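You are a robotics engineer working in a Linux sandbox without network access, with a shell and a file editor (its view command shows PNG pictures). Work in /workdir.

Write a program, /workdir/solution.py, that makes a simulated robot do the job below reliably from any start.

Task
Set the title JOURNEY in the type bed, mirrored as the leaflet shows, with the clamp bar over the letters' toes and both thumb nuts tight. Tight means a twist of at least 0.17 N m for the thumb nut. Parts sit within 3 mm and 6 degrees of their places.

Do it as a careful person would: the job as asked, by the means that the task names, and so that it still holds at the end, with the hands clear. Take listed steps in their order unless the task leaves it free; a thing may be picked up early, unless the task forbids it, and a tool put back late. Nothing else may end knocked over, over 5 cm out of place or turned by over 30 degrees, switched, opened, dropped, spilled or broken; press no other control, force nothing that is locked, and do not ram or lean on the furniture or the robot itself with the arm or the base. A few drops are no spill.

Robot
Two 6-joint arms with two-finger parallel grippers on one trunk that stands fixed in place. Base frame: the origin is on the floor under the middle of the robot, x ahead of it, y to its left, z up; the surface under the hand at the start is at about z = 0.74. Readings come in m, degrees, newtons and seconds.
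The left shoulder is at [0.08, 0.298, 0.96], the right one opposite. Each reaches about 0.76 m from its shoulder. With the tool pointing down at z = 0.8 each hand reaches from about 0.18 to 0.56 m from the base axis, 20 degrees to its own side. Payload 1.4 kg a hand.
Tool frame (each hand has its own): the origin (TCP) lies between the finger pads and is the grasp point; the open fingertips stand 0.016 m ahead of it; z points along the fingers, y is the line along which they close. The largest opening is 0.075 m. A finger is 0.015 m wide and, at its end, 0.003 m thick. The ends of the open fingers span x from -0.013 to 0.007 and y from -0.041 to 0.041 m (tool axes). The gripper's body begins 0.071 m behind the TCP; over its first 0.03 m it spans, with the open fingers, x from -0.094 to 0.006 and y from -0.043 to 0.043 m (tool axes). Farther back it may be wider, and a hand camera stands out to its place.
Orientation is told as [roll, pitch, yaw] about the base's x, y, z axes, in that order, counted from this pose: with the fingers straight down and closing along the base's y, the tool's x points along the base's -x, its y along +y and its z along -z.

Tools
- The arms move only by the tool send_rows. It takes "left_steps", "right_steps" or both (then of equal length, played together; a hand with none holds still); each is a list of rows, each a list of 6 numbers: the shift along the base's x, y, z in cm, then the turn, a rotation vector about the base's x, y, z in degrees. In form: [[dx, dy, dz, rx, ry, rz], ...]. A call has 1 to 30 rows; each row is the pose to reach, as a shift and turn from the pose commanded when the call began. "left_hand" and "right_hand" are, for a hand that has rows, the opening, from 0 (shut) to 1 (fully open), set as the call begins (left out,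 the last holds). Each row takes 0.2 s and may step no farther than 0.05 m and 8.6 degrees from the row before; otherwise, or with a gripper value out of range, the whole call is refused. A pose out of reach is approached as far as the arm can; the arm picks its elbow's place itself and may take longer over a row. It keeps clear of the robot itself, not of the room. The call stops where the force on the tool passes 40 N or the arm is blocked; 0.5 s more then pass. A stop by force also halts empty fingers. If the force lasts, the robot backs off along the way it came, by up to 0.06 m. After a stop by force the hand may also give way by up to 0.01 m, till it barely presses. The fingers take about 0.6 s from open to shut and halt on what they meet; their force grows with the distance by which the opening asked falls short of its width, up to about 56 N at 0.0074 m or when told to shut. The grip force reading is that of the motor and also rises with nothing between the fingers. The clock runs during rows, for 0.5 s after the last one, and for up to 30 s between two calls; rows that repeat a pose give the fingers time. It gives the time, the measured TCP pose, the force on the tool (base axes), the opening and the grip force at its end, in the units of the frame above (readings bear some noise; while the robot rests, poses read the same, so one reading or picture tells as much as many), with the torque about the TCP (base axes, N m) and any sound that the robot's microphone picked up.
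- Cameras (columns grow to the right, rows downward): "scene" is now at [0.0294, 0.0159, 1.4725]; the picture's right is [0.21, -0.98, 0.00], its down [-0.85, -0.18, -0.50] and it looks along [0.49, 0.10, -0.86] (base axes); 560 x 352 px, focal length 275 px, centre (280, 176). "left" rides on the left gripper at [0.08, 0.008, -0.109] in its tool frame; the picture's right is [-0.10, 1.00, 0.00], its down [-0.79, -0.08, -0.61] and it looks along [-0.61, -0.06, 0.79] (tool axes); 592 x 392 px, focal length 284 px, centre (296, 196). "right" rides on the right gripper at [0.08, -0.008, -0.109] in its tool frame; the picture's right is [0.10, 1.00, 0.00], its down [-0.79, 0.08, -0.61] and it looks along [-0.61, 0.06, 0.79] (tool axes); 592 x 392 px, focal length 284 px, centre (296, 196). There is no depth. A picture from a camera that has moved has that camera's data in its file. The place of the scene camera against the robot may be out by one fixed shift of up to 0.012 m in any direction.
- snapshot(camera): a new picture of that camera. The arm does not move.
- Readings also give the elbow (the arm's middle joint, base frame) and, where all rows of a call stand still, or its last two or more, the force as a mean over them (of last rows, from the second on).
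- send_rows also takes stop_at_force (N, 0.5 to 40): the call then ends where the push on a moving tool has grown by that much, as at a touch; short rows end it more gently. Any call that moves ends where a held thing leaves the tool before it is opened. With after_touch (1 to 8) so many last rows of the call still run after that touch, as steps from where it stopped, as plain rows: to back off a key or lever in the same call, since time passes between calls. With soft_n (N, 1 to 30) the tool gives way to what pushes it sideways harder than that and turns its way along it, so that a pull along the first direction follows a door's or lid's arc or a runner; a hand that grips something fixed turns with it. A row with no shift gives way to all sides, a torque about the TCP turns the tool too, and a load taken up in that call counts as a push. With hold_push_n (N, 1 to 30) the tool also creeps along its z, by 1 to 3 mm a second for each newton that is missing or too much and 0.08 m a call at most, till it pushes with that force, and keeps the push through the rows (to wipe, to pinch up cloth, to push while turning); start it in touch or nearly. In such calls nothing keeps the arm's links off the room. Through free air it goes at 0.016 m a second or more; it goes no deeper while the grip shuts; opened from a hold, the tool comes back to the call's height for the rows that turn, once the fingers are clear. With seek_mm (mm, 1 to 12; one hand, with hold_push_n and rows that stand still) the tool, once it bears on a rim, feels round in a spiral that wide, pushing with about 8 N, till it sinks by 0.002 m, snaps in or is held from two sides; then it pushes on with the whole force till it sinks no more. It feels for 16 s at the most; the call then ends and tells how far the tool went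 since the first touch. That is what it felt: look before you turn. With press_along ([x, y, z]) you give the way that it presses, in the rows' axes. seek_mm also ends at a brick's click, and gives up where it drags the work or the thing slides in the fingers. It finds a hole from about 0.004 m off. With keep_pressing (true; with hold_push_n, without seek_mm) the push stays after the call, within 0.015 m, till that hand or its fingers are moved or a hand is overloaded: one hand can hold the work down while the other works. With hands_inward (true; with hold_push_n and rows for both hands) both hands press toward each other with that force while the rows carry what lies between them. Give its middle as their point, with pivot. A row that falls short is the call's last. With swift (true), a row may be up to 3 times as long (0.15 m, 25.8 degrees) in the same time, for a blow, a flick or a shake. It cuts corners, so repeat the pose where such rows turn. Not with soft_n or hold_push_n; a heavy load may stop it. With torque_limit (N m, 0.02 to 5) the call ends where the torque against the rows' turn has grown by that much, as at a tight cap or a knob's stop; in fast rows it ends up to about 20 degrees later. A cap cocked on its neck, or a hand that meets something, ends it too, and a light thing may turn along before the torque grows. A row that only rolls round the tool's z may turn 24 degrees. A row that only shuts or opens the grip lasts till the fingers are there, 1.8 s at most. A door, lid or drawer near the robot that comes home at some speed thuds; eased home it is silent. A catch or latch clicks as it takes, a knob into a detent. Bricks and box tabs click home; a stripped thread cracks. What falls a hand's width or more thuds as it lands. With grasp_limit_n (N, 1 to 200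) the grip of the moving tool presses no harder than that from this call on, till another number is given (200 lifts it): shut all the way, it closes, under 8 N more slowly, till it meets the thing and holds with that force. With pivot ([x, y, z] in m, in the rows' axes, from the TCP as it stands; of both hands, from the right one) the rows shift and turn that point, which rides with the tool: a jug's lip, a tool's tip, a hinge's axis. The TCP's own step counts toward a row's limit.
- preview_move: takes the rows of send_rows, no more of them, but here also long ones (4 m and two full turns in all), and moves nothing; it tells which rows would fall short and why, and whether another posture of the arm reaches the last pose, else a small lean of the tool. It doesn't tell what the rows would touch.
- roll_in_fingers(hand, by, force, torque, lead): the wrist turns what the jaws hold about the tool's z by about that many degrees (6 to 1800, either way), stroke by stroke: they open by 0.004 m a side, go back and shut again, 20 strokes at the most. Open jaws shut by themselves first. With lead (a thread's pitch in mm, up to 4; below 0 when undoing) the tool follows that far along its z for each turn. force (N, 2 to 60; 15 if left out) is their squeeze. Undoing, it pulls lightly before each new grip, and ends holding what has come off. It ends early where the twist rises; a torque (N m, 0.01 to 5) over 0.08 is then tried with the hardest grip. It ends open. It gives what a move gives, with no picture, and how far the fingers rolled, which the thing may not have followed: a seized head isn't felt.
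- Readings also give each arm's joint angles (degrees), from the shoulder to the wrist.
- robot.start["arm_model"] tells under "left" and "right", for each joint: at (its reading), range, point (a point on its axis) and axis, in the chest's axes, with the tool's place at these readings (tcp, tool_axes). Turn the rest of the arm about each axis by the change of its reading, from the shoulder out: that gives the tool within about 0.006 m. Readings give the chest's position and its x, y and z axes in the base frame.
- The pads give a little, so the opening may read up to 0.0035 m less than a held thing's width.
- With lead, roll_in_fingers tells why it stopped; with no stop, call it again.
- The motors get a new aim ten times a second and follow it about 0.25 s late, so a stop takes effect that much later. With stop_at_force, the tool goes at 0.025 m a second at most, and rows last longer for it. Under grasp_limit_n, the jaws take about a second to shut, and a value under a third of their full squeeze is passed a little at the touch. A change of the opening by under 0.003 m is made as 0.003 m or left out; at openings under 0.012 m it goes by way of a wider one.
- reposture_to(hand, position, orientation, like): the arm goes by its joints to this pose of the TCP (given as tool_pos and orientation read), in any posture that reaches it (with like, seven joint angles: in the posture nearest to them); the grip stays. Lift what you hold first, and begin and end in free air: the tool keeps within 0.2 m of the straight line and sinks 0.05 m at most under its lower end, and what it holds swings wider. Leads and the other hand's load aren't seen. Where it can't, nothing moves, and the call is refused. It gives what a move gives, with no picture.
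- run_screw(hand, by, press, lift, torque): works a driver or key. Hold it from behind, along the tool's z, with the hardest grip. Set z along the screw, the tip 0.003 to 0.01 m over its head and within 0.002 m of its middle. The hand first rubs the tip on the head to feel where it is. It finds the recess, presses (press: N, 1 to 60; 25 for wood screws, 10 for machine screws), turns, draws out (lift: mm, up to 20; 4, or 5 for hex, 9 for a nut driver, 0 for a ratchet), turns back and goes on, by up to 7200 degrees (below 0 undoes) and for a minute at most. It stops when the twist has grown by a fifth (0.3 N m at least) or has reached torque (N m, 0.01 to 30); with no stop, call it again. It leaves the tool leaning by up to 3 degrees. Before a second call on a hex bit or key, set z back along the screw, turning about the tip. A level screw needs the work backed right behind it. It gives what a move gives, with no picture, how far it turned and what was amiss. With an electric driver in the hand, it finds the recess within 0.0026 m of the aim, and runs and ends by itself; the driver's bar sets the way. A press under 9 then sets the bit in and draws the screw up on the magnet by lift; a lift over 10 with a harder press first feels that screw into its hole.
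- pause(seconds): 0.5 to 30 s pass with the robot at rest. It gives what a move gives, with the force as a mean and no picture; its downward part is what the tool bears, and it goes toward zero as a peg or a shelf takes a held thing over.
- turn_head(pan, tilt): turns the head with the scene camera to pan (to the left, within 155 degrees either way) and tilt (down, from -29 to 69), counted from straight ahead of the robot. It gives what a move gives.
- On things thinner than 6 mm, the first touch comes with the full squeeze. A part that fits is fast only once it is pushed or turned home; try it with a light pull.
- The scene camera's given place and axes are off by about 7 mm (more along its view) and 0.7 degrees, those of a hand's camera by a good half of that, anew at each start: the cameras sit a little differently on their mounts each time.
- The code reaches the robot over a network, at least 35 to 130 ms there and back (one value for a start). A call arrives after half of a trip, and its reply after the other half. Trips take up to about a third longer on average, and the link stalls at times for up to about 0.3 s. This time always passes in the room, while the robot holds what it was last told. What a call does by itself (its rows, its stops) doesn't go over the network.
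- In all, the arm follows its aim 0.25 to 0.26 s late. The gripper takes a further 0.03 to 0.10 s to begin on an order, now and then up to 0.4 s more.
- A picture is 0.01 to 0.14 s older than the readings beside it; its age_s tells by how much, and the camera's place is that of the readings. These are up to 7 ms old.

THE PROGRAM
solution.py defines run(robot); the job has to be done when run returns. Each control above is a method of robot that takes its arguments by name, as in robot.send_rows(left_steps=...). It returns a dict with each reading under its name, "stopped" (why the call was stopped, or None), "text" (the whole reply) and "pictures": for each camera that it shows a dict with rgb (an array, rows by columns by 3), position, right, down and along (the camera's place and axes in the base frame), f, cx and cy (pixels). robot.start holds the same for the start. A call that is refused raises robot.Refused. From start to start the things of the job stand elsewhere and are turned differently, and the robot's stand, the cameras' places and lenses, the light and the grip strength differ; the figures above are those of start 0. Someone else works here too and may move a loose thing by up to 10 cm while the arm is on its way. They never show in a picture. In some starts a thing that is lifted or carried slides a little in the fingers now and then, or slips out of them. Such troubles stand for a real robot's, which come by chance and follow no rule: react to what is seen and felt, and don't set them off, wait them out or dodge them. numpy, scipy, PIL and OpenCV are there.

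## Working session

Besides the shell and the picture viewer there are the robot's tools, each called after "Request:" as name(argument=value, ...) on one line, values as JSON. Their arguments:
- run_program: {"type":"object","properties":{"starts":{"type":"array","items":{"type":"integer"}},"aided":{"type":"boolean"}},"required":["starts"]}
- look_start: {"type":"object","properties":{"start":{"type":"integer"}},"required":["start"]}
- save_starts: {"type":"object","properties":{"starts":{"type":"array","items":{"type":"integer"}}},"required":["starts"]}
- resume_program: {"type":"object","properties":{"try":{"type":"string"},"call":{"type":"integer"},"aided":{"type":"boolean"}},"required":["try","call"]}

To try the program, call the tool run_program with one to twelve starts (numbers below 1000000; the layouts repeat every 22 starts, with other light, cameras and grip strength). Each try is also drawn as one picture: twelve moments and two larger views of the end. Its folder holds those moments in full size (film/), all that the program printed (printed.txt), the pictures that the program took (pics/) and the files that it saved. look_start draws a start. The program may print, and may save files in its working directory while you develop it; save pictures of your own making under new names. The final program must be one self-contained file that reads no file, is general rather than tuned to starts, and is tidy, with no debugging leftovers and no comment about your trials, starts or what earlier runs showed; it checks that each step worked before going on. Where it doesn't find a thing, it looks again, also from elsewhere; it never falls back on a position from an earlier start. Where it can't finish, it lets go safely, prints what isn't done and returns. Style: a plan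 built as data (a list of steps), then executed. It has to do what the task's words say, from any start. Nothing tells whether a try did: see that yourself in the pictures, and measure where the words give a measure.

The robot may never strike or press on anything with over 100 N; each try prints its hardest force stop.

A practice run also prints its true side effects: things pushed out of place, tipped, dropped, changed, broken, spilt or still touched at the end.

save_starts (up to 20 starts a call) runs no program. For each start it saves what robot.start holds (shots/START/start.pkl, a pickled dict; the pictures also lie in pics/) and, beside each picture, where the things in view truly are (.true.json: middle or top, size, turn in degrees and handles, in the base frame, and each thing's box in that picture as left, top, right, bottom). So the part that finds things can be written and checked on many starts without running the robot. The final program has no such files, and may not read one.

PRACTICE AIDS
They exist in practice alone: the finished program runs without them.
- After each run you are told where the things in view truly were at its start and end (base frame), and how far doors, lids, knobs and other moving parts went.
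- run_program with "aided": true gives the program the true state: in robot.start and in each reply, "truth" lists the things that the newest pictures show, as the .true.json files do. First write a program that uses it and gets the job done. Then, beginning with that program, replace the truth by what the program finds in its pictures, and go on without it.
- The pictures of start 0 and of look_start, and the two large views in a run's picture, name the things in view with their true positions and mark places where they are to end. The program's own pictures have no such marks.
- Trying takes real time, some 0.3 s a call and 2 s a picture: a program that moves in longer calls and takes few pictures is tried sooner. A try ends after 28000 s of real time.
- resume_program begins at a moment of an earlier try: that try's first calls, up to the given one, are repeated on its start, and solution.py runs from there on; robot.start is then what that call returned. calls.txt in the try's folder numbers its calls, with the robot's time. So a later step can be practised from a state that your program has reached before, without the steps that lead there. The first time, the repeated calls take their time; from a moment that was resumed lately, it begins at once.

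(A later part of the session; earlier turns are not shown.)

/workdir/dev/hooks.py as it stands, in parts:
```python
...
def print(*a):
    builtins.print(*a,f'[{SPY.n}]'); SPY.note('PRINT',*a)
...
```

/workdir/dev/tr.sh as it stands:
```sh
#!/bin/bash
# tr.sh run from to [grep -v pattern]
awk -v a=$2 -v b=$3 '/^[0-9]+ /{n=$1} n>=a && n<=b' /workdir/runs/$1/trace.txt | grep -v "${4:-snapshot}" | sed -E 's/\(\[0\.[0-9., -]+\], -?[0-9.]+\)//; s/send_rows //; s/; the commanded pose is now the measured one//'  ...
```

Request:
run_program(starts=[91,98,95,93,96,97,106,103,102,104,105,107], aided=true)

```text
start 91: the program ran to its end; ended at 2130 s after 1067 calls; force stops 0; side effects: none; picture: runs/036_start91/film.png
truly, at the start (base frame, m): type bed middle [0.395, -0.048, 0.758], turned -177.0 degrees; wood letter middle [0.497, 0.14, 0.76], turned -92.0 degrees; wood letter middle [0.274, 0.167, 0.752], turned -133.0 degrees; wood letter middle [0.608, 0.176, 0.757], turned 65.0 degrees; wood letter middle [0.509, 0.258, 0.75], turned -76.0 degrees; wood letter middle [0.34, 0.162, 0.752], turned 113.0 degrees; wood letter middle [0.584, 0.132, 0.76], turned -109.0 degrees; wood letter middle [0.491, 0.064, 0.76], turned 152.0 degrees; clamp bar middle [0.542, -0.253, 0.755], turned 123.0 degrees; thumb nut middle [0.379, -0.331, 0.752], turned 114.0 degrees; thumb nut middle [0.43, -0.377, 0.757], turned 169.0 degrees; spare letter middle [0.433, 0.08, 0.76], turned -96.0 degrees; spare letter middle [0.497, 0.2, 0.76], turned -87.0 degrees; clamp board middle [0.474, -0.367, 0.744], turned -74.0 degrees; letter board middle [0.5, 0.14, 0.744], turned -90.0 degrees
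truly, at the end (base frame, m): type bed middle [0.353, -0.081, 0.758], turned -178.0 degrees; wood letter middle [0.291, -0.094, 0.764], turned -178.0 degrees; wood letter middle [0.31, -0.093, 0.764], turned -179.0 degrees; wood letter middle [0.332, -0.093, 0.764], turned -179.0 degrees; wood letter middle [0.352, -0.092, 0.764], turned -179.0 degrees; wood letter middle [0.372, -0.092, 0.764], turned -179.0 degrees; wood letter middle [0.392, -0.091, 0.764], turned -179.0 degrees; wood letter middle [0.412, -0.09, 0.764], turned -179.0 degrees; clamp bar middle [0.352, -0.066, 0.772], turned -178.0 degrees; thumb nut middle [0.454, -0.063, 0.774], turned 7.0 degrees; thumb nut middle [0.252, -0.07, 0.774], turned -144.0 degrees; clamp board middle [0.474, -0.367, 0.744], turned -74.0 degrees
Trying to set the U: the left arm was held up (it fell short). [228]
Trying to check the row: not in place: Y. [468]
Trying to set the Y: the left arm was held up (stopped in row 7 (left hand): the held thing left the tool; the commanded pose is now the measured one). [564]
Trying to set the Y: the Y doesn't go down into the bed. [686]
Done. [1067]
end; wall 2996 cpu 286

start 98: the program ran to its end; ended at 1326 s after 716 calls; force stops 0; side effects: none; picture: runs/036_start98/film.png
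truly, at the start (base frame, m): type bed middle [0.484, 0.065, 0.758], turned 167.0 degrees; wood letter middle [0.427, 0.394, 0.752], turned -100.0 degrees; wood letter middle [0.333, 0.314, 0.752], turned 85.0 degrees; wood letter middle [0.661, 0.339, 0.756], turned 39.0 degrees; wood letter middle [0.638, 0.194, 0.76], turned 47.0 degrees; wood letter middle [0.441, 0.279, 0.757], turned -97.0 degrees; wood letter middle [0.643, 0.27, 0.76], turned 83.0 degrees; wood letter middle [0.596, 0.335, 0.76], turned -147.0 degrees; clamp bar middle [0.558, -0.229, 0.763], turned -86.0 degrees; thumb nut middle [0.506, -0.128, 0.757], turned -105.0 degrees; thumb nut middle [0.482, -0.313, 0.757], turned -133.0 degrees; spare letter middle [0.483, 0.23, 0.76], turned -96.0 degrees; letter board middle [0.55, 0.29, 0.744], turned -90.0 degrees; spare letter middle [0.547, 0.35, 0.76], turned -87.0 degrees; clamp board middle [0.526, -0.232, 0.744], turned -86.0 degrees
truly, at the end (base frame, m): type bed middle [0.373, 0.082, 0.758], turned 168.0 degrees; wood letter middle [0.308, 0.084, 0.764], turned 168.0 degrees; wood letter middle [0.327, 0.08, 0.764], turned 168.0 degrees; wood letter middle [0.348, 0.075, 0.764], turned 168.0 degrees; wood letter middle [0.367, 0.071, 0.764], turned 168.0 degrees; wood letter middle [0.388, 0.067, 0.764], turned 168.0 degrees; wood letter middle [0.409, 0.063, 0.764], turned 168.0 degrees; wood letter middle [0.429, 0.058, 0.764], turned 168.0 degrees; clamp bar middle [0.376, 0.096, 0.772], turned -12.0 degrees; thumb nut middle [0.277, 0.117, 0.774], turned -30.0 degrees; thumb nut middle [0.475, 0.074, 0.774], turned -127.0 degrees; spare letter middle [0.547, 0.35, 0.76], turned -87.0 degrees; den door knob middle [0.298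, -0.941, 0.935], turned to -0.0 degrees (shut 0.0, open 50.0); spare letter middle [0.483, 0.23, 0.76], turned -96.0 degrees; letter board middle [0.55, 0.29, 0.744], turned -90.0 degrees
truly, parts that move: den door knob turns from 0 (shut) to 50 (open) degrees: -0 at the start, -0 to -0 on the way, -0 at the end
Done. [716]
end; wall 2001 cpu 101

start 95: the program ran to its end; ended at 1434 s after 793 calls; force stops 0; side effects: none; picture: runs/036_start95/film.png
truly, at the start (base frame, m): type bed middle [0.54, 0.009, 0.758], turned 172.0 degrees; wood letter middle [0.547, 0.19, 0.76], turned -92.0 degrees; wood letter middle [0.461, 0.236, 0.76], turned -166.0 degrees; wood letter middle [0.641, 0.261, 0.76], turned 85.0 degrees; wood letter middle [0.54, 0.08, 0.75], turned 86.0 degrees; wood letter middle [0.399, 0.169, 0.752], turned 136.0 degrees; wood letter middle [0.642, 0.129, 0.76], turned -140.0 degrees; wood letter middle [0.641, 0.193, 0.76], turned 122.0 degrees; clamp bar middle [0.558, -0.235, 0.763], turned -74.0 degrees; thumb nut middle [0.442, -0.305, 0.749], turned -99.0 degrees; thumb nut middle [0.461, -0.395, 0.749], turned 3.0 degrees; clamp board middle [0.521, -0.298, 0.744], turned -77.0 degrees; spare letter middle [0.483, 0.13, 0.76], turned -96.0 degrees; spare letter middle [0.547, 0.25, 0.76], turned -87.0 degrees
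truly, at the end (base frame, m): type bed middle [0.356, 0.052, 0.758], turned 171.0 degrees; wood letter middle [0.291, 0.051, 0.764], turned 171.0 degrees; wood letter middle [0.31, 0.048, 0.764], turned 171.0 degrees; wood letter middle [0.331, 0.044, 0.764], turned 171.0 degrees; wood letter middle [0.351, 0.041, 0.764], turned 171.0 degrees; wood letter middle [0.372, 0.038, 0.764], turned 171.0 degrees; wood letter middle [0.393, 0.034, 0.764], turned 171.0 degrees; wood letter middle [0.413, 0.032, 0.764], turned 171.0 degrees; clamp bar middle [0.359, 0.067, 0.772], turned -9.0 degrees; thumb nut middle [0.458, 0.049, 0.774], turned -63.0 degrees; thumb nut middle [0.259, 0.082, 0.774], turned 41.0 degrees; clamp board middle [0.521, -0.298, 0.744], turned -77.0 degrees
Done. [793]
end; wall 2154 cpu 126

start 93: the program ran to its end; ended at 1344 s after 732 calls; force stops 0; side effects: none; picture: runs/036_start93/film.png
truly, at the start (base frame, m): type bed middle [0.477, -0.013, 0.758], turned 103.0 degrees; wood letter middle [0.479, 0.227, 0.76], turned -86.0 degrees; wood letter middle [0.402, 0.27, 0.76], turned -86.0 degrees; wood letter middle [0.606, 0.358, 0.75], turned -114.0 degrees; wood letter middle [0.561, 0.18, 0.76], turned -88.0 degrees; wood letter middle [0.387, 0.331, 0.756], turned 37.0 degrees; wood letter middle [0.611, 0.193, 0.756], turned 119.0 degrees; wood letter middle [0.48, 0.159, 0.76], turned -174.0 degrees; clamp bar middle [0.496, -0.192, 0.763], turned 14.0 degrees; thumb nut middle [0.446, -0.383, 0.757], turned -93.0 degrees; thumb nut middle [0.41, -0.299, 0.757], turned -152.0 degrees; clamp board middle [0.457, -0.285, 0.744], turned -89.0 degrees; spare letter middle [0.497, 0.3, 0.76],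 turned -87.0 degrees; spare letter middle [0.433, 0.18, 0.76], turned -96.0 degrees; letter board middle [0.5, 0.24, 0.744], turned -90.0 degrees
truly, at the end (base frame, m): type bed middle [0.437, -0.012, 0.758], turned 104.0 degrees; wood letter middle [0.411, 0.048, 0.764], turned 103.0 degrees; wood letter middle [0.415, 0.029, 0.764], turned 103.0 degrees; wood letter middle [0.421, 0.008, 0.764], turned 103.0 degrees; wood letter middle [0.425, -0.011, 0.764], turned 103.0 degrees; wood letter middle [0.43, -0.032, 0.764], turned 103.0 degrees; wood letter middle [0.435, -0.053, 0.764], turned 103.0 degrees; wood letter middle [0.44, -0.073, 0.764], turned 103.0 degrees; clamp bar middle [0.451, -0.007, 0.772], turned 104.0 degrees; thumb nut middle [0.427, 0.09, 0.774], turned -147.0 degrees; thumb nut middle [0.474, -0.107, 0.774], turned 109.0 degrees; clamp board middle [0.457, -0.285, 0.744], turned -89.0 degrees; spare letter middle [0.498, 0.3, 0.76], turned -87.0 degrees
Done. [732]
end; wall 2006 cpu 104

start 96: the program ran to its end; ended at 1346 s after 737 calls; force stops 0; side effects: none; picture: runs/036_start96/film.png
truly, at the start (base frame, m): type bed middle [0.475, -0.008, 0.758], turned 22.0 degrees; wood letter middle [0.306, 0.254, 0.752], turned 127.0 degrees; wood letter middle [0.394, 0.343, 0.756], turned 42.0 degrees; wood letter middle [0.549, 0.32, 0.76], turned 2.0 degrees; wood letter middle [0.596, 0.276, 0.76], turned -7.0 degrees; wood letter middle [0.497, 0.245, 0.76], turned -119.0 degrees; wood letter middle [0.571, 0.221, 0.76], turned 163.0 degrees; wood letter middle [0.503, 0.18, 0.76], turned 94.0 degrees; clamp bar middle [0.534, -0.262, 0.761], turned -78.0 degrees; thumb nut middle [0.412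, -0.413, 0.757], turned 76.0 degrees; thumb nut middle [0.464, -0.364, 0.757], turned -132.0 degrees; clamp board middle [0.458, -0.293, 0.744], turned -88.0 degrees; spare letter middle [0.497, 0.3, 0.76], turned -87.0 degrees; spare letter middle [0.433, 0.18, 0.76], turned -96.0 degrees; letter board middle [0.5, 0.24, 0.744], turned -90.0 degrees; title leaflet middle [0.728, -0.127, 0.873], turned -93.0 degrees
truly, at the end (base frame, m): type bed middle [0.359, 0.05, 0.758], turned 25.0 degrees; wood letter middle [0.412, 0.087, 0.764], turned 25.0 degrees; wood letter middle [0.395, 0.078, 0.764], turned 25.0 degrees; wood letter middle [0.375, 0.069, 0.764], turned 25.0 degrees; wood letter middle [0.357, 0.061, 0.764], turned 25.0 degrees; wood letter middle [0.338, 0.053, 0.764], turned 24.0 degrees; wood letter middle [0.318, 0.044, 0.764], turned 25.0 degrees; wood letter middle [0.3, 0.035, 0.764], turned 25.0 degrees; clamp bar middle [0.364, 0.036, 0.772], turned 25.0 degrees; thumb nut middle [0.456, 0.079, 0.774], turned 77.0 degrees; thumb nut middle [0.273, -0.005, 0.774], turned -52.0 degrees; clamp board middle [0.458, -0.293, 0.744], turned -88.0 degrees; spare letter middle [0.497, 0.3, 0.76], turned -87.0 degrees; letter board middle [0.5, 0.24, 0.744], turned -90.0 degrees; spare letter middle [0.433, 0.18, 0.76], turned -96.0 degrees
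Done. [737]
end; wall 2033 cpu 87

start 97: the program ran to its end; ended at 1411 s after 780 calls; force stops 0; side effects: none; picture: runs/036_start97/film.png
truly, at the start (base frame, m): type bed middle [0.478, -0.069, 0.758], turned 142.0 degrees; wood letter middle [0.485, 0.231, 0.76], turned -145.0 degrees; wood letter middle [0.502, 0.314, 0.751], turned 72.0 degrees; wood letter middle [0.572, 0.308, 0.75], turned 105.0 degrees; wood letter middle [0.663, 0.21, 0.756], turned -112.0 degrees; wood letter middle [0.374, 0.207, 0.752], turned 105.0 degrees; wood letter middle [0.543, 0.151, 0.76], turned 10.0 degrees; wood letter middle [0.609, 0.085, 0.757], turned -178.0 degrees; clamp bar middle [0.552, -0.354, 0.763], turned -96.0 degrees; thumb nut middle [0.443, -0.279, 0.752], turned 87.0 degrees; thumb nut middle [0.472, -0.452, 0.757], turned -179.0 degrees; clamp board middle [0.519, -0.35, 0.744], turned -96.0 degrees; spare letter middle [0.547, 0.25, 0.76], turned -87.0 degrees; spare letter middle [0.483, 0.13, 0.76], turned -96.0 degrees; letter board middle [0.55, 0.19, 0.744], turned -90.0 degrees
truly, at the end (base frame, m): type bed middle [0.38, -0.075, 0.758], turned 141.0 degrees; wood letter middle [0.324, -0.044, 0.764], turned 141.0 degrees; wood letter middle [0.339, -0.056, 0.764], turned 141.0 degrees; wood letter middle [0.355, -0.069, 0.764], turned 141.0 degrees; wood letter middle [0.371, -0.082, 0.764], turned 141.0 degrees; wood letter middle [0.387, -0.095, 0.764], turned 141.0 degrees; wood letter middle [0.404, -0.109, 0.764], turned 141.0 degrees; wood letter middle [0.42, -0.122, 0.764], turned 141.0 degrees; clamp bar middle [0.388, -0.064, 0.772], turned -39.0 degrees; thumb nut middle [0.468, -0.128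, 0.774], turned 12.0 degrees; thumb nut middle [0.311, 0.0, 0.774], turned -144.0 degrees; clamp board middle [0.519, -0.35, 0.744], turned -96.0 degrees
Done. [780]
end; wall 2109 cpu 137

start 106: the program ran to its end; ended at 2265 s after 1280 calls; force stops 0; side effects: none; picture: runs/036_start106/film.png
truly, at the start (base frame, m): type bed middle [0.409, -0.094, 0.758], turned 84.0 degrees; wood letter middle [0.46, 0.15, 0.76], turned -17.0 degrees; wood letter middle [0.467, 0.244, 0.757], turned -161.0 degrees; wood letter middle [0.575, 0.233, 0.76], turned 146.0 degrees; wood letter middle [0.388, 0.095, 0.752], turned 0.0 degrees; wood letter middle [0.364, 0.23, 0.752], turned -60.0 degrees; wood letter middle [0.523, 0.245, 0.756], turned 45.0 degrees; wood letter middle [0.575, 0.051, 0.76], turned -42.0 degrees; clamp bar middle [0.531, -0.35, 0.763], turned -119.0 degrees; thumb nut middle [0.459, -0.518, 0.752], turned 4.0 degrees; thumb nut middle [0.388, -0.274, 0.75], turned -171.0 degrees; spare letter middle [0.433, 0.08, 0.76], turned -96.0 degrees; clamp board middle [0.462, -0.38, 0.744], turned -91.0 degrees; spare letter middle [0.497, 0.2, 0.76], turned -87.0 degrees; letter board middle [0.5, 0.14, 0.744], turned -90.0 degrees
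truly, at the end (base frame, m): type bed middle [0.396, -0.082, 0.758], turned 84.0 degrees; wood letter middle [0.391, -0.018, 0.764], turned 84.0 degrees; wood letter middle [0.389, -0.037, 0.764], turned 84.0 degrees; wood letter middle [0.387, -0.058, 0.764], turned 84.0 degrees; wood letter middle [0.385, -0.078, 0.764], turned 84.0 degrees; wood letter middle [0.384, -0.1, 0.764], turned 85.0 degrees; wood letter middle [0.381, -0.12, 0.764], turned 84.0 degrees; wood letter middle [0.379, -0.141, 0.764], turned 84.0 degrees; clamp bar middle [0.411, -0.085, 0.772], turned -96.0 degrees; thumb nut middle [0.4, -0.184, 0.774], turned -4.0 degrees; thumb nut middle [0.42, 0.017, 0.774], turned -164.0 degrees; clamp board middle [0.462, -0.38, 0.744], turned -91.0 degrees
Trying to set the O: the O doesn't go down into the bed. [206]
Trying to set the U: the U doesn't go down into the bed. [294]
Trying to set the Y: the Y doesn't go down into the bed. [464]
Trying to set the Y: the Y doesn't go down into the bed. [523]
Trying to set the Y: the Y doesn't go down into the bed. [578]
Trying to set the Y: the Y doesn't go down into the bed. [636]
Trying to set the Y: the Y doesn't go down into the bed. [696]
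Withdrawing: the left arm was held up (stopped in row 4 (left hand): the held thing left the tool; the commanded pose is now the measured one). [702]
Trying to lay the clamp bar: the right arm was held up (stopped in row 14 (right hand): the held thing left the tool; the commanded pose is now the measured one). [891]
Done. [1280]
end; wall 3138 cpu 162

start 103: the program ran to its end; ended at 1626 s after 870 calls; force stops 0; side effects: none; picture: runs/036_start103/film.png
truly, at the start (base frame, m): type bed middle [0.496, -0.023, 0.758], turned -171.0 degrees; wood letter middle [0.434, 0.193, 0.76], turned 125.0 degrees; wood letter middle [0.422, 0.274, 0.76], turned -86.0 degrees; wood letter middle [0.622, 0.24, 0.75], turned -167.0 degrees; wood letter middle [0.551, 0.149, 0.76], turned 7.0 degrees; wood letter middle [0.332, 0.215, 0.752], turned -124.0 degrees; wood letter middle [0.557, 0.281, 0.76], turned -101.0 degrees; wood letter middle [0.559, 0.083, 0.756], turned 15.0 degrees; clamp bar middle [0.507, -0.361, 0.763], turned -85.0 degrees; thumb nut middle [0.458, -0.364, 0.757], turned 0.0 degrees; thumb nut middle [0.374, -0.402, 0.749], turned 114.0 degrees; spare letter middle [0.433, 0.13, 0.76], turned -96.0 degrees; spare letter middle [0.497, 0.25, 0.76], turned -87.0 degrees; letter board middle [0.5, 0.19, 0.744], turned -90.0 degrees; clamp board middle [0.475, -0.364, 0.744], turned -85.0 degrees
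truly, at the end (base frame, m): type bed middle [0.356, 0.032, 0.758], turned -171.0 degrees; wood letter middle [0.295, 0.01, 0.764], turned -171.0 degrees; wood letter middle [0.313, 0.014, 0.764], turned -171.0 degrees; wood letter middle [0.335, 0.017, 0.764], turned -171.0 degrees; wood letter middle [0.354, 0.021, 0.764], turned -171.0 degrees; wood letter middle [0.375, 0.024, 0.764], turned -171.0 degrees; wood letter middle [0.396, 0.027, 0.764], turned -171.0 degrees; wood letter middle [0.416, 0.031, 0.764], turned -171.0 degrees; clamp bar middle [0.352, 0.047, 0.772], turned 9.0 degrees; thumb nut middle [0.254, 0.03, 0.774], turned 67.0 degrees; thumb nut middle [0.453, 0.063, 0.774], turned -16.0 degrees; clamp board middle [0.475, -0.364, 0.744], turned -85.0 degrees; spare letter middle [0.497, 0.25, 0.76], turned -87.0 degrees
Done. [870]
end; wall 2381 cpu 151

start 102: the program ran to its end; ended at 2116 s after 1210 calls; force stops 0; side effects: none; picture: runs/036_start102/film.png
truly, at the start (base frame, m): type bed middle [0.421, -0.123, 0.758], turned 85.0 degrees; wood letter middle [0.362, 0.142, 0.752], turned 5.0 degrees; wood letter middle [0.312, 0.246, 0.752], turned -121.0 degrees; wood letter middle [0.58, 0.205, 0.76], turned -26.0 degrees; wood letter middle [0.531, 0.022, 0.75], turned -88.0 degrees; wood letter middle [0.274, 0.134, 0.752], turned 148.0 degrees; wood letter middle [0.585, 0.094, 0.76], turned -30.0 degrees; wood letter middle [0.445, 0.032, 0.756], turned -8.0 degrees; clamp bar middle [0.501, -0.462, 0.763], turned -101.0 degrees; thumb nut middle [0.408, -0.487, 0.757], turned 23.0 degrees; thumb nut middle [0.447, -0.31, 0.757], turned 169.0 degrees; clamp board middle [0.467, -0.402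, 0.744], turned -91.0 degrees; spare letter middle [0.433, 0.08, 0.76], turned -96.0 degrees; spare letter middle [0.497, 0.2, 0.76], turned -87.0 degrees; title leaflet middle [0.736, -0.117, 0.873], turned -86.0 degrees; letter board middle [0.5, 0.14, 0.744], turned -90.0 degrees
truly, at the end (base frame, m): type bed middle [0.399, -0.119, 0.758], turned 85.0 degrees; wood letter middle [0.393, -0.055, 0.764], turned 85.0 degrees; wood letter middle [0.391, -0.074, 0.764], turned 85.0 degrees; wood letter middle [0.39, -0.095, 0.764], turned 85.0 degrees; wood letter middle [0.388, -0.115, 0.764], turned 85.0 degrees; wood letter middle [0.386, -0.137, 0.764], turned 85.0 degrees; wood letter middle [0.385, -0.157, 0.764], turned 85.0 degrees; wood letter middle [0.383, -0.178, 0.764], turned 85.0 degrees; clamp bar middle [0.414, -0.12, 0.772], turned -95.0 degrees; thumb nut middle [0.421, -0.02, 0.774], turned -14.0 degrees; thumb nut middle [0.404, -0.221, 0.774], turned 83.0 degrees; clamp board middle [0.467, -0.402, 0.744], turned -91.0 degrees
Trying to check the row under the bar: not in place: U. [532]
Trying to set the U: not in place: U. [616]
Trying to have the bed in order: not in place: O. [628]
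Trying to check the row: not in place: E. [757]
Trying to check the row: not in place: N. [857]
Done. [1210]
end; wall 2969 cpu 175

start 104: the program ran to its end; ended at 1588 s after 869 calls; force stops 0; side effects: none; picture: runs/036_start104/film.png
truly, at the start (base frame, m): type bed middle [0.443, -0.06, 0.758], turned -162.0 degrees; wood letter middle [0.494, 0.302, 0.748], turned 117.0 degrees; wood letter middle [0.347, 0.231, 0.752], turned -142.0 degrees; wood letter middle [0.539, 0.143, 0.76], turned 17.0 degrees; wood letter middle [0.592, 0.133, 0.76], turned 178.0 degrees; wood letter middle [0.519, 0.207, 0.76], turned -61.0 degrees; wood letter middle [0.661, 0.212, 0.756], turned 91.0 degrees; wood letter middle [0.636, 0.063, 0.752], turned -102.0 degrees; clamp bar middle [0.458, -0.301, 0.763], turned -1.0 degrees; thumb nut middle [0.449, -0.401, 0.757], turned -67.0 degrees; clamp board middle [0.501, -0.339, 0.744], turned -79.0 degrees; spare letter middle [0.547, 0.25, 0.76], turned -87.0 degrees; spare letter middle [0.483, 0.13, 0.76], turned -96.0 degrees; letter board middle [0.55, 0.19, 0.744], turned -90.0 degrees
truly, at the end (base frame, m): type bed middle [0.357, 0.002, 0.758], turned -163.0 degrees; wood letter middle [0.299, -0.028, 0.764], turned -163.0 degrees; wood letter middle [0.317, -0.022, 0.764], turned -163.0 degrees; wood letter middle [0.338, -0.016, 0.764], turned -163.0 degrees; wood letter middle [0.357, -0.01, 0.764], turned -163.0 degrees; wood letter middle [0.377, -0.003, 0.764], turned -163.0 degrees; wood letter middle [0.397, 0.002, 0.764], turned -164.0 degrees; wood letter middle [0.417, 0.009, 0.764], turned -164.0 degrees; clamp bar middle [0.353, 0.017, 0.772], turned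 17.0 degrees; thumb nut middle [0.256, -0.014, 0.774], turned -82.0 degrees; thumb nut middle [0.449, 0.045, 0.774], turned -165.0 degrees; clamp board middle [0.501, -0.34, 0.744], turned -79.0 degrees
Trying to set the O: the left arm was held up (stopped in row 5 (left hand): the held thing left the tool; the commanded pose is now the measured one). [193]
Done. [869]
end; wall 2347 cpu 181

start 105: the program ran to its end; ended at 1557 s after 784 calls; force stops 0; side effects: none; picture: runs/036_start105/film.png
truly, at the start (base frame, m): type bed middle [0.443, 0.127, 0.758], turned 176.0 degrees; wood letter middle [0.399, 0.341, 0.752], turned -174.0 degrees; wood letter middle [0.349, 0.338, 0.752], turned -167.0 degrees; wood letter middle [0.588, 0.341, 0.76], turned 170.0 degrees; wood letter middle [0.586, 0.22, 0.75], turned 57.0 degrees; wood letter middle [0.428, 0.441, 0.751], turned 160.0 degrees; wood letter middle [0.64, 0.461, 0.749], turned -59.0 degrees; wood letter middle [0.531, 0.305, 0.76], turned -79.0 degrees; clamp bar middle [0.492, -0.088, 0.763], turned 176.0 degrees; thumb nut middle [0.435, -0.16, 0.751], turned -160.0 degrees; thumb nut middle [0.475, -0.23, 0.757], turned 61.0 degrees; clamp board middle [0.51, -0.165, 0.744], turned -98.0 degrees; spare letter middle [0.547, 0.4, 0.76], turned -87.0 degrees; spare letter middle [0.483, 0.28, 0.76], turned -96.0 degrees; letter board middle [0.55, 0.34, 0.744], turned -90.0 degrees
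truly, at the end (base frame, m): type bed middle [0.356, 0.12, 0.758], turned 175.0 degrees; wood letter middle [0.291, 0.114, 0.764], turned 176.0 degrees; wood letter middle [0.31, 0.112, 0.764], turned 176.0 degrees; wood letter middle [0.332, 0.11, 0.764], turned 176.0 degrees; wood letter middle [0.352, 0.109, 0.764], turned 176.0 degrees; wood letter middle [0.373, 0.107, 0.764], turned 176.0 degrees; wood letter middle [0.394, 0.106, 0.764], turned 175.0 degrees; wood letter middle [0.415, 0.104, 0.764], turned 175.0 degrees; clamp bar middle [0.357, 0.135, 0.772], turned 175.0 degrees; thumb nut middle [0.256, 0.142, 0.774], turned 146.0 degrees; thumb nut middle [0.458, 0.126, 0.774], turned 7.0 degrees; den door knob middle [0.298, -0.891, 0.935], turned to -0.0 degrees (shut 0.0, open 50.0); spare letter middle [0.547, 0.4, 0.76], turned -87.0 degrees; spare letter middle [0.483, 0.28, 0.76], turned -96.0 degrees; letter board middle [0.55, 0.34, 0.744], turned -90.0 degrees
truly, parts that move: den door knob turns from 0 (shut) to 50 (open) degrees: -0 at the start, -0 to -0 on the way, -0 at the end
Done. [784]
end; wall 2291 cpu 188

start 107: the program ran to its end; ended at 1410 s after 776 calls; force stops 0; side effects: none; picture: runs/036_start107/film.png
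truly, at the start (base frame, m): type bed middle [0.438, -0.096, 0.758], turned -154.0 degrees; wood letter middle [0.326, 0.217, 0.752], turned -11.0 degrees; wood letter middle [0.412, 0.123, 0.76], turned 93.0 degrees; wood letter middle [0.526, 0.253, 0.75], turned -59.0 degrees; wood letter middle [0.565, 0.049, 0.76], turned -112.0 degrees; wood letter middle [0.329, 0.169, 0.752], turned -83.0 degrees; wood letter middle [0.624, 0.162, 0.749], turned -163.0 degrees; wood letter middle [0.547, 0.172, 0.76], turned -45.0 degrees; clamp bar middle [0.442, -0.41, 0.763], turned -3.0 degrees; thumb nut middle [0.393, -0.52, 0.752], turned 171.0 degrees; thumb nut middle [0.457, -0.29, 0.757], turned -98.0 degrees; spare letter middle [0.497, 0.2, 0.76], turned -87.0 degrees; clamp board middle [0.455, -0.388, 0.744], turned -97.0 degrees; spare letter middle [0.433, 0.08, 0.76], turned -96.0 degrees; letter board middle [0.5, 0.14, 0.744], turned -90.0 degrees
truly, at the end (base frame, m): type bed middle [0.354, -0.084, 0.758], turned -154.0 degrees; wood letter middle [0.301, -0.122, 0.764], turned -154.0 degrees; wood letter middle [0.318, -0.114, 0.764], turned -154.0 degrees; wood letter middle [0.338, -0.104, 0.764], turned -154.0 degrees; wood letter middle [0.356, -0.095, 0.764], turned -154.0 degrees; wood letter middle [0.374, -0.086, 0.764], turned -153.0 degrees; wood letter middle [0.394, -0.077, 0.764], turned -154.0 degrees; wood letter middle [0.412, -0.068, 0.764], turned -154.0 degrees; clamp bar middle [0.346, -0.07, 0.772], turned -154.0 degrees; thumb nut middle [0.438, -0.026, 0.774], turned 75.0 degrees; thumb nut middle [0.257, -0.115, 0.774], turned 118.0 degrees; clamp board middle [0.455, -0.388, 0.744], turned -97.0 degrees
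Done. [776]
end; wall 2102 cpu 140
```

```bash
cd /workdir; cp -r src src_036; W=170 dev/tr.sh 036_start106 176 206 | grep -v "^[0-9]* [0-9]r\[.*reach" | tail -62
```

```text
176 15r[-4.14, -21.78, 4.53, 9.87, -15.7, -87.54] [0.4255, 0.027, 0.8561] [-2.4, 2.4, -1.1] 0.0252 
177 6r[-3.72, -7.1, -2.62, 2.68, -3.91, -27.19] [0.3877, -0.0429, 0.8292] [0.0, -0.6, 0.2] 0.0252 
178 2r[0.0, -0.01, -0.79, 0.0, 0.0, 0.0] [0.3889, -0.0442, 0.8237] [0.0, 0.3, 0.3] 0.0252 
179 2r[-0.03, 0.04, -0.27, 0.29, -0.03, -0.17] [0.3882, -0.0427, 0.8188] [-1.4, 0.9, -0.4] 0.0252 
   # reach miss [-0.1, 0.1, 0.0, -0.2, 1.0, -1.0] lag [0.4, -0.2, -0.2, -0.1, -0.6, -1.7]
   # load O 0.9 change [0.0, -1.2, -0.1, 0.7, 0.1, 0.5] gap 25.2 z 800.1 [0.393, -0.043, 0.797]
   # bed True 0.62 [396.1, -83.9, 740.5] 83.94 0.2  ('load in bed', [0.1, 1.5, 0.3, 40.7, 10.3, 48.0])
181 2r[-0.09, -0.24, 0.18, 1.01, -0.18, -0.21] [0.388, -0.0453, 0.8209] [-2.0, 1.2, 0.5] 0.0252 
   # reach miss [-0.4, -0.1, -0.1, 1.1, 0.9, -0.4] lag [0.3, 0.0, -0.0, -0.9, -0.4, -2.0]
   # load O 0.9 change [0.0, -0.0, -0.0, 0.0, 0.0, -0.0] gap 25.2 z 802.2 [0.393, -0.045, 0.799]
   # bed True 0.67 [395.6, -83.9, 740.5] 83.87 0.18  ('load in bed', [-0.2, 0.3, -0.0, 38.9, 9.5, 50.1])
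183 3r[-0.16, -0.1, -0.96, 0.36, 0.12, 0.02] [0.386, -0.0466, 0.8102] [3.8, -4.4, 0.0] 0.0252 
   # reach miss [0.2, 0.3, -0.1, -0.4, -0.3, -1.1] lag [0.2, -0.3, 0.1, -0.4, -0.1, -0.9]
   # load O 0.89 change [-0.0, 0.2, -0.0, -0.1, -0.0, 0.1] gap 25.2 z 791.4 [0.391, -0.045, 0.788]
   # bed True 0.68 [395.7, -84.8, 741.6] 83.87 0.07  ('load in bed', [0.3, -0.5, -0.1, 38.3, 11.9, 38.3])
185 2r[0.05, -0.01, -0.13, -0.38, -0.16, 0.07] [0.3859, -0.0453, 0.8066] [0.2, -0.6, 0.1] 0.0252 
186 2r[0.05, -0.1, 0.12, -0.44, -0.09, 0.07] [0.3867, -0.0463, 0.8065] [3.7, -3.2, 0.0] 0.0252 
187 2r[-0.0, -0.03, 0.13, -0.14, 0.17, 0.0] [0.3861, -0.0463, 0.8072] [0.0, 0.5, -0.3] 0.0252 
188 2r[0.04, -0.03, 0.08, -0.09, -0.04, -0.0] [0.387, -0.0475, 0.8097] [0.0, 0.5, -0.5] 0.0252 
189 2r[-0.02, 0.05, -0.09, 0.06, 0.09, -0.0] [0.3859, -0.0478, 0.8091] [3.6, -4.9, -0.5] 0.0252 
   # reach miss [-0.1, -0.1, -0.0, -0.7, -1.0, 0.7] lag [-0.2, 0.0, 0.1, 0.8, -0.2, 1.3]
190 7r[-0.0, -0.0, -1.73, 0.0, 0.0, 0.0] [0.3876, -0.0483, 0.7965] [0.3, 0.6, 0.8] 0.0252 
   # held [-0.5, 0.4, -0.0, 36.4, 9.8, 24.6] lag [0.1, 0.4, 0.1, -1.0, 0.3, -3.4]
191 4r[-0.0, -0.0, -0.96, 0.0, 0.0, 0.0] [0.388, -0.0484, 0.7903] [0.0, -0.8, 2.8] 0.0252 
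   # held [-0.5, 0.5, 0.1, 36.3, 9.4, 18.4] lag [0.2, 0.4, 0.0, -1.4, 0.4, -6.8]
192 1r[0.14, -0.04, 0.63, -0.22, -0.39, -0.04] [0.388, -0.048, 0.7906] [-1.4, 2.0, 0.2] 0.0252 
193 9r[-1.37, 0.15, -1.1, 0.0, 0.0, 0.0] [0.3811, -0.0474, 0.7862] [0.1, 1.0, 1.8] 0.0252 
   # held [-2.2, 0.9, 0.1, 36.4, 15.6, 14.4] lag [0.6, 1.6, -0.0, -6.8, 0.5, -7.4]
194 1r[0.68, -0.05, 0.84, -0.62, -1.56, 0.0] [0.3824, -0.0468, 0.7867] [1.0, -1.3, 0.0] 0.0252 
195 3r[-1.09, 0.12, 0.0, 0.0, 0.0, 0.0] [0.3804, -0.0469, 0.787] [2.5, -1.2, -0.7] 0.0252 
196 5r[2.19, -0.23, 0.0, 0.0, 0.0, 0.0] [0.3892, -0.047, 0.7902] [-0.7, 0.9, 0.5] 0.0252 
   # caught False
197 1r[-0.28, 0.16, 0.25, 0.22, 0.28, -0.0] [0.3888, -0.0475, 0.791] [2.8, -3.6, 0.3] 0.0252 
198 10r[-1.9, 0.2, -1.1, 0.0, 0.0, 0.0] [0.3801, -0.0463, 0.7863] [0.4, 1.2, 1.0] 0.0252 
   # held [-4.1, 1.3, 0.1, 37.3, 15.7, 14.5] lag [0.9, 2.1, -0.0, -9.9, 1.3, -7.6]
199 1r[0.99, -0.13, 0.86, -0.86, -2.14, 0.02] [0.3822, -0.0454, 0.7869] [-0.1, 0.6, -0.8] 0.0252 
200 3r[-1.09, 0.12, 0.0, 0.0, 0.0, 0.0] [0.38, -0.0461, 0.7874] [2.7, -1.6, -0.5] 0.0252 
201 5r[2.19, -0.23, 0.0, 0.0, 0.0, 0.0] [0.3916, -0.0463, 0.7903] [-1.2, 1.6, 0.0] 0.0252 
   # caught False
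202 1r[0.06, 0.12, 0.25, 0.08, -0.31, 0.0] [0.3917, -0.0462, 0.7903] [0.7, -1.4, 0.3] 0.0252 
203 12r[-2.7, 0.29, -1.1, 0.0, 0.0, 0.0] [0.3789, -0.0446, 0.7884] [1.6, -0.5, 1.1] 0.0252 
   # held [-7.4, 1.7, 0.1, 38.6, 15.4, 16.8] lag [0.9, 2.9, -0.1, -14.3, 1.2, -9.6]
204 2r[1.43, -0.12, 1.06, -0.92, -2.94, 0.06] [0.3818, -0.0429, 0.7885] [0.9, -1.0, -0.8] 0.0252 
205 3r[-1.09, 0.12, 0.0, 0.0, 0.0, 0.0] [0.3784, -0.044, 0.7894] [1.9, 0.6, -0.4] 0.0252 
206 5r[2.19, -0.23, 0.0, 0.0, 0.0, 0.0] [0.391, -0.0447, 0.7917] [-0.7, 0.9, 0.1] 0.0252 
   # caught False
   # PRINT Trying to set the O: the O doesn't go down into the bed.
```

```bash
cd /workdir; W=170 dev/tr.sh 036_start106 432 464 | tail -64; grep -n "plan [OUY]" runs/036_start106/trace.txt | cut -c1-150
```

```text
432 5r[-0.02, -0.05, 3.69, -0.06, 0.03, -0.03] [0.3345, 0.1539, 0.8016] [-1.8, 0.3, 0.0] 0.0253 
   # load Y 0.72 change [-0.1, 0.1, 0.1, -1.0, -0.1, -1.2] gap 25.3 z 785.3 [0.333, 0.16, 0.786]
434 15r[3.43, -15.18, 5.21, -4.64, 12.53, -83.08] [0.3706, 0.0016, 0.8573] [0.4, -0.1, -0.8] 0.0253 
435 13r[0.9, -13.16, -2.83, -9.85, -7.32, -72.31] [0.3811, -0.1289, 0.8292] [-0.9, 1.1, -0.5] 0.025 
436 2r[0.0, -0.01, -0.76, 0.0, 0.0, 0.0] [0.3809, -0.1297, 0.8235] [1.6, 0.3, -0.3] 0.025 
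437 2r[-0.12, -0.07, -0.31, -0.08, 0.13, -0.26] [0.3801, -0.1304, 0.8204] [-0.5, -0.3, -0.4] 0.025 
   # reach miss [0.0, 0.0, 0.1, 0.9, 0.3, 1.4] lag [-0.1, 0.1, -0.4, -2.1, -1.0, -4.5]
   # load Y 0.9 change [-0.1, 0.8, -0.0, 1.9, 0.1, 2.0] gap 25.0 z 800.7 [0.385, -0.134, 0.799]
   # bed True 0.67 [396.2, -86.4, 740.8] 84.35 0.06  ('load in bed', [-0.2, -0.9, 0.2, -50.9, 8.8, 48.5])
439 2r[-0.17, -0.17, 0.13, -0.63, 0.18, -0.16] [0.3768, -0.1306, 0.8147] [-0.5, -0.6, 0.1] 0.025 
440 3r[0.09, -0.22, 0.76, -0.53, -0.23, 0.24] [0.3782, -0.1331, 0.8233] [-0.5, 1.0, -0.3] 0.025 
   # reach miss [-0.1, -0.2, -0.1, 0.5, -0.3, 1.0] lag [-0.3, 0.0, 0.0, -1.1, -2.2, 1.5]
   # load Y 0.86 change [-0.0, -0.4, -0.1, -0.4, 0.0, 0.4] gap 25.0 z 803.5 [0.383, -0.137, 0.801]
   # bed True 0.69 [396.2, -87.8, 740.9] 84.38 0.13  ('load in bed', [-0.2, 0.6, -0.0, -53.5, 10.6, 51.2])
442 3r[-0.04, -0.08, -1.06, 0.6, 0.18, 0.01] [0.3785, -0.1356, 0.8176] [-1.1, 1.5, -0.6] 0.025 
443 2r[-0.07, 0.17, -0.49, 0.4, 0.1, -0.05] [0.3768, -0.1338, 0.8099] [0.9, -0.5, -0.1] 0.025 
444 2r[0.07, -0.01, 0.2, -0.08, -0.04, 0.01] [0.3768, -0.1327, 0.8102] [-0.7, 0.4, -0.8] 0.025 
445 2r[0.07, -0.08, 0.17, -0.15, -0.1, -0.04] [0.3781, -0.1347, 0.8147] [-0.7, 1.2, 0.3] 0.025 
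   # reach miss [-0.1, -0.1, 0.1, 0.3, -0.8, 2.0] lag [0.0, 0.1, -0.1, -0.7, -0.6, -1.7]
   # load Y 0.9 change [-0.1, 0.4, 0.0, 0.3, 0.0, -0.4] gap 25.0 z 795.1 [0.383, -0.138, 0.793]
   # bed True 0.69 [396.4, -86.6, 740.8] 84.47 0.07  ('load in bed', [-0.2, -0.4, -0.0, -55.5, 10.7, 42.8])
447 3r[-0.0, 0.17, -0.64, -0.32, 0.28, 0.03] [0.3779, -0.1336, 0.8083] [0.5, -0.7, 0.7] 0.025 
   # reach miss [0.3, 0.0, 0.1, -0.2, -0.6, -0.0] lag [-0.3, 0.1, -0.2, -0.5, 0.0, -1.7]
448 6r[-0.0, 0.0, -1.43, 0.0, 0.0, 0.0] [0.3789, -0.1344, 0.7971] [-0.2, 0.0, 0.7] 0.025 
   # held [-0.2, -0.0, 0.0, -55.2, 10.1, 25.3] lag [-0.0, 0.3, -0.1, -1.5, 0.8, -4.8]
449 4r[-0.0, 0.0, -1.03, 0.0, 0.0, 0.0] [0.3788, -0.1343, 0.7904] [0.7, 0.0, 2.1] 0.025 
   # held [-0.3, -0.1, 0.1, -55.1, 10.2, 18.6] lag [-0.0, 0.3, -0.2, -1.4, 0.7, -8.4]
450 1r[0.14, -0.07, 0.79, 0.02, -0.35, 0.18] [0.3788, -0.1341, 0.7912] [-0.4, -0.3, -0.9] 0.025 
451 8r[-1.28, 0.13, -1.1, 0.0, 0.0, 0.0] [0.3727, -0.1336, 0.7859] [0.7, -0.8, 1.1] 0.025 
   # held [-1.6, 0.4, 0.3, -55.1, 15.7, 14.2] lag [0.6, 1.3, -0.2, -6.7, 0.6, -7.0]
452 1r[0.67, -0.06, 0.8, -0.59, -1.27, 0.2] [0.374, -0.1332, 0.7864] [-0.9, -0.1, -1.0] 0.025 
453 3r[-1.09, 0.11, 0.0, 0.0, 0.0, 0.0] [0.372, -0.1333, 0.7865] [2.3, -1.0, -0.4] 0.025 
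454 5r[2.19, -0.21, 0.0, 0.0, 0.0, 0.0] [0.3825, -0.1349, 0.7905] [-1.0, 0.7, 0.3] 0.025 
   # caught False
455 1r[-0.11, -0.02, 0.31, 0.0, 0.0, 0.0] [0.383, -0.136, 0.7932] [-0.5, 1.0, 0.3] 0.025 
456 11r[-2.2, 0.21, -1.1, 0.0, 0.0, 0.0] [0.3715, -0.1342, 0.7871] [0.2, 1.9, 0.8] 0.025 
   # held [-3.7, 0.9, 0.6, -56.1, 15.6, 15.5] lag [0.8, 2.1, -0.3, -11.0, 1.4, -8.1]
457 1r[1.1, -0.14, 0.91, -0.76, -2.09, 0.34] [0.3724, -0.1337, 0.7872] [-1.6, 2.4, 0.4] 0.025 
458 3r[-1.09, 0.11, 0.0, 0.0, 0.0, 0.0] [0.3712, -0.1339, 0.7883] [4.7, -3.5, -1.1] 0.025 
459 5r[2.19, -0.21, 0.0, 0.0, 0.0, 0.0] [0.3825, -0.1354, 0.7918] [-0.9, 1.2, -0.3] 0.025 
   # caught False
460 1r[0.01, -0.01, 0.32, -0.13, -0.36, 0.25] [0.3822, -0.1362, 0.7927] [2.0, -1.6, -0.4] 0.025 
461 12r[-2.65, 0.26, -1.1, 0.0, 0.0, 0.0] [0.3699, -0.1333, 0.7902] [0.4, 0.0, 0.4] 0.025 
   # held [-6.8, 1.5, 1.4, -55.5, 15.6, 18.8] lag [0.8, 2.6, -0.6, -13.9, 0.5, -9.9]
462 2r[1.39, -0.05, 1.09, -0.82, -2.63, 0.59] [0.3716, -0.1322, 0.7892] [-0.7, 1.8, -0.3] 0.025 
463 3r[-1.09, 0.11, 0.0, 0.0, 0.0, 0.0] [0.3695, -0.132, 0.7914] [1.1, 1.8, -1.4] 0.025 
464 5r[2.19, -0.21, 0.0, 0.0, 0.0, 0.0] [0.3815, -0.134, 0.794] [1.9, -2.9, -1.1] 0.025 
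   # caught False
   # PRINT Trying to set the Y: the Y doesn't go down into the bed.
228:   # plan O [463.5, 243.9, 755.6] w 26.0 tilt 19 grip [0.0, 0.0, 31.2] [0.0, 0.0, -1.0] drop None
317:   # plan O [320.0, 156.0, 751.5] w 26.0 tilt 0 grip [0.0, 0.0, 31.2] [0.0, 0.0, -1.0] drop None
387:   # plan U [573.2, 230.6, 758.3] w 26.0 tilt 10 grip [3.6, -0.0, 30.9] [-0.2, 0.0, -1.0] drop None
461:   # plan U [320.0, 156.0, 751.5] w 26.0 tilt 10 grip [3.6, -0.0, 30.9] [-0.2, 0.0, -1.0] drop None
613:   # plan Y [569.8, 51.6, 757.6] w 26.0 tilt 30 grip [-5.4, 0.0, 25.6] [0.5, 0.0, -0.9] drop [336.1, 155.8, 742.9]
637:   # plan Y [332.0, 156.0, 753.7] w 26.0 tilt 20 grip [7.2, -0.0, 30.0] [-0.3, 0.0, -0.9] drop None
728:   # plan Y [332.0, 156.0, 751.5] w 26.0 tilt 20 grip [7.2, -0.0, 30.0] [-0.3, 0.0, -0.9] drop None
819:   # plan Y [332.0, 156.0, 751.5] w 26.0 tilt 20 grip [7.2, -0.0, 30.0] [-0.3, 0.0, -0.9] drop None
905:   # plan Y [332.0, 156.0, 751.5] w 26.0 tilt 20 grip [7.2, -0.0, 30.0] [-0.3, 0.0, -0.9] drop None
995:   # plan Y [320.0, 156.0, 751.5] w 26.0 tilt 20 grip [7.2, -0.0, 30.0] [-0.3, 0.0, -0.9] drop None
1094:   # plan Y [321.3, 152.5, 752.3] w 26.0 tilt 1 grip [6.0, -0.0, 23.2] [0.0, 0.0, -1.0] drop [317.0, 156.0, 740.0]
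1118:   # plan Y [320.0, 156.0, 751.5] w 26.0 tilt 20 grip [7.2, -0.0, 30.0] [-0.3, 0.0, -0.9] drop None
```

```bash
cd /workdir; cat > /tmp/q.py <<'E'
import glob,re,sys,numpy as np
H=lambda x: eval(x.split('held')[1].split('lag')[0])
rows=[]
for f in sorted(glob.glob(f'/workdir/runs/{sys.argv[1]}_*/trace.txt')):
    L=open(f).read().split('\n'); step=None; n=0; state=0
    for i,l in enumerate(L):
        m=re.match(r'(\d+) ',l)
        if m: n=int(m[1])
        m=re.match(r'\s+# STEP (\d+) set the (\w)',l)
        if 'STEP' in l: step=m[2] if m else None; seen=False
        if step and re.match(r'\d+ \d+r\[-?\d+\.\d+, -?\d+\.\d+, -1\.1, 0.0, 0.0, 0.0\]',l) and '# held' in L[i+1] and not seen:
            prev=[x for x in L[i-4:i] if '# held' in x]
            if not prev: continue
            seen=True
            a,b=H(prev[-1]),H(L[i+1])
            res=[]; part=None
            for x in L[i+2:i+60]:
                if 'caught' in x: res.append(x.split()[-1][0])
                if f'# part {step}' in x: part=eval(x[x.index('['):x.index(']')+1]); break
                if 'PRINT' in x or 'STEP' in x: break
            rows.append((a[5]-b[5],f.split('/')[-2],n,step,a[4],a[5],b[4],b[5],b[0],''.join(res),part))
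rows.sort(key=lambda r:r[0])
print(len(rows),np.percentile([r[0] for r in rows],[0,5,25,50,75,95,100]).round(1))
for r in rows:
    if r[0]<3 or r[9]!='T' or r[10] is None or abs(r[10][0])>3 or r[10][4]<-1.5: print('%.1f'%r[0],*r[1:])
E
python3 /tmp/q.py '03[46]'
```

```text
Traceback (most recent call last):
  File "/tmp/q.py", line 23, in <module>
    print(len(rows),np.percentile([r[0] for r in rows],[0,5,25,50,75,95,100]).round(1))
                    ~~~~~~~~~~~~~^^^^^^^^^^^^^^^^^^^^^^^^^^^^^^^^^^^^^^^^^^^^
IndexError: index -1 is out of bounds for axis 0 with size 0
```

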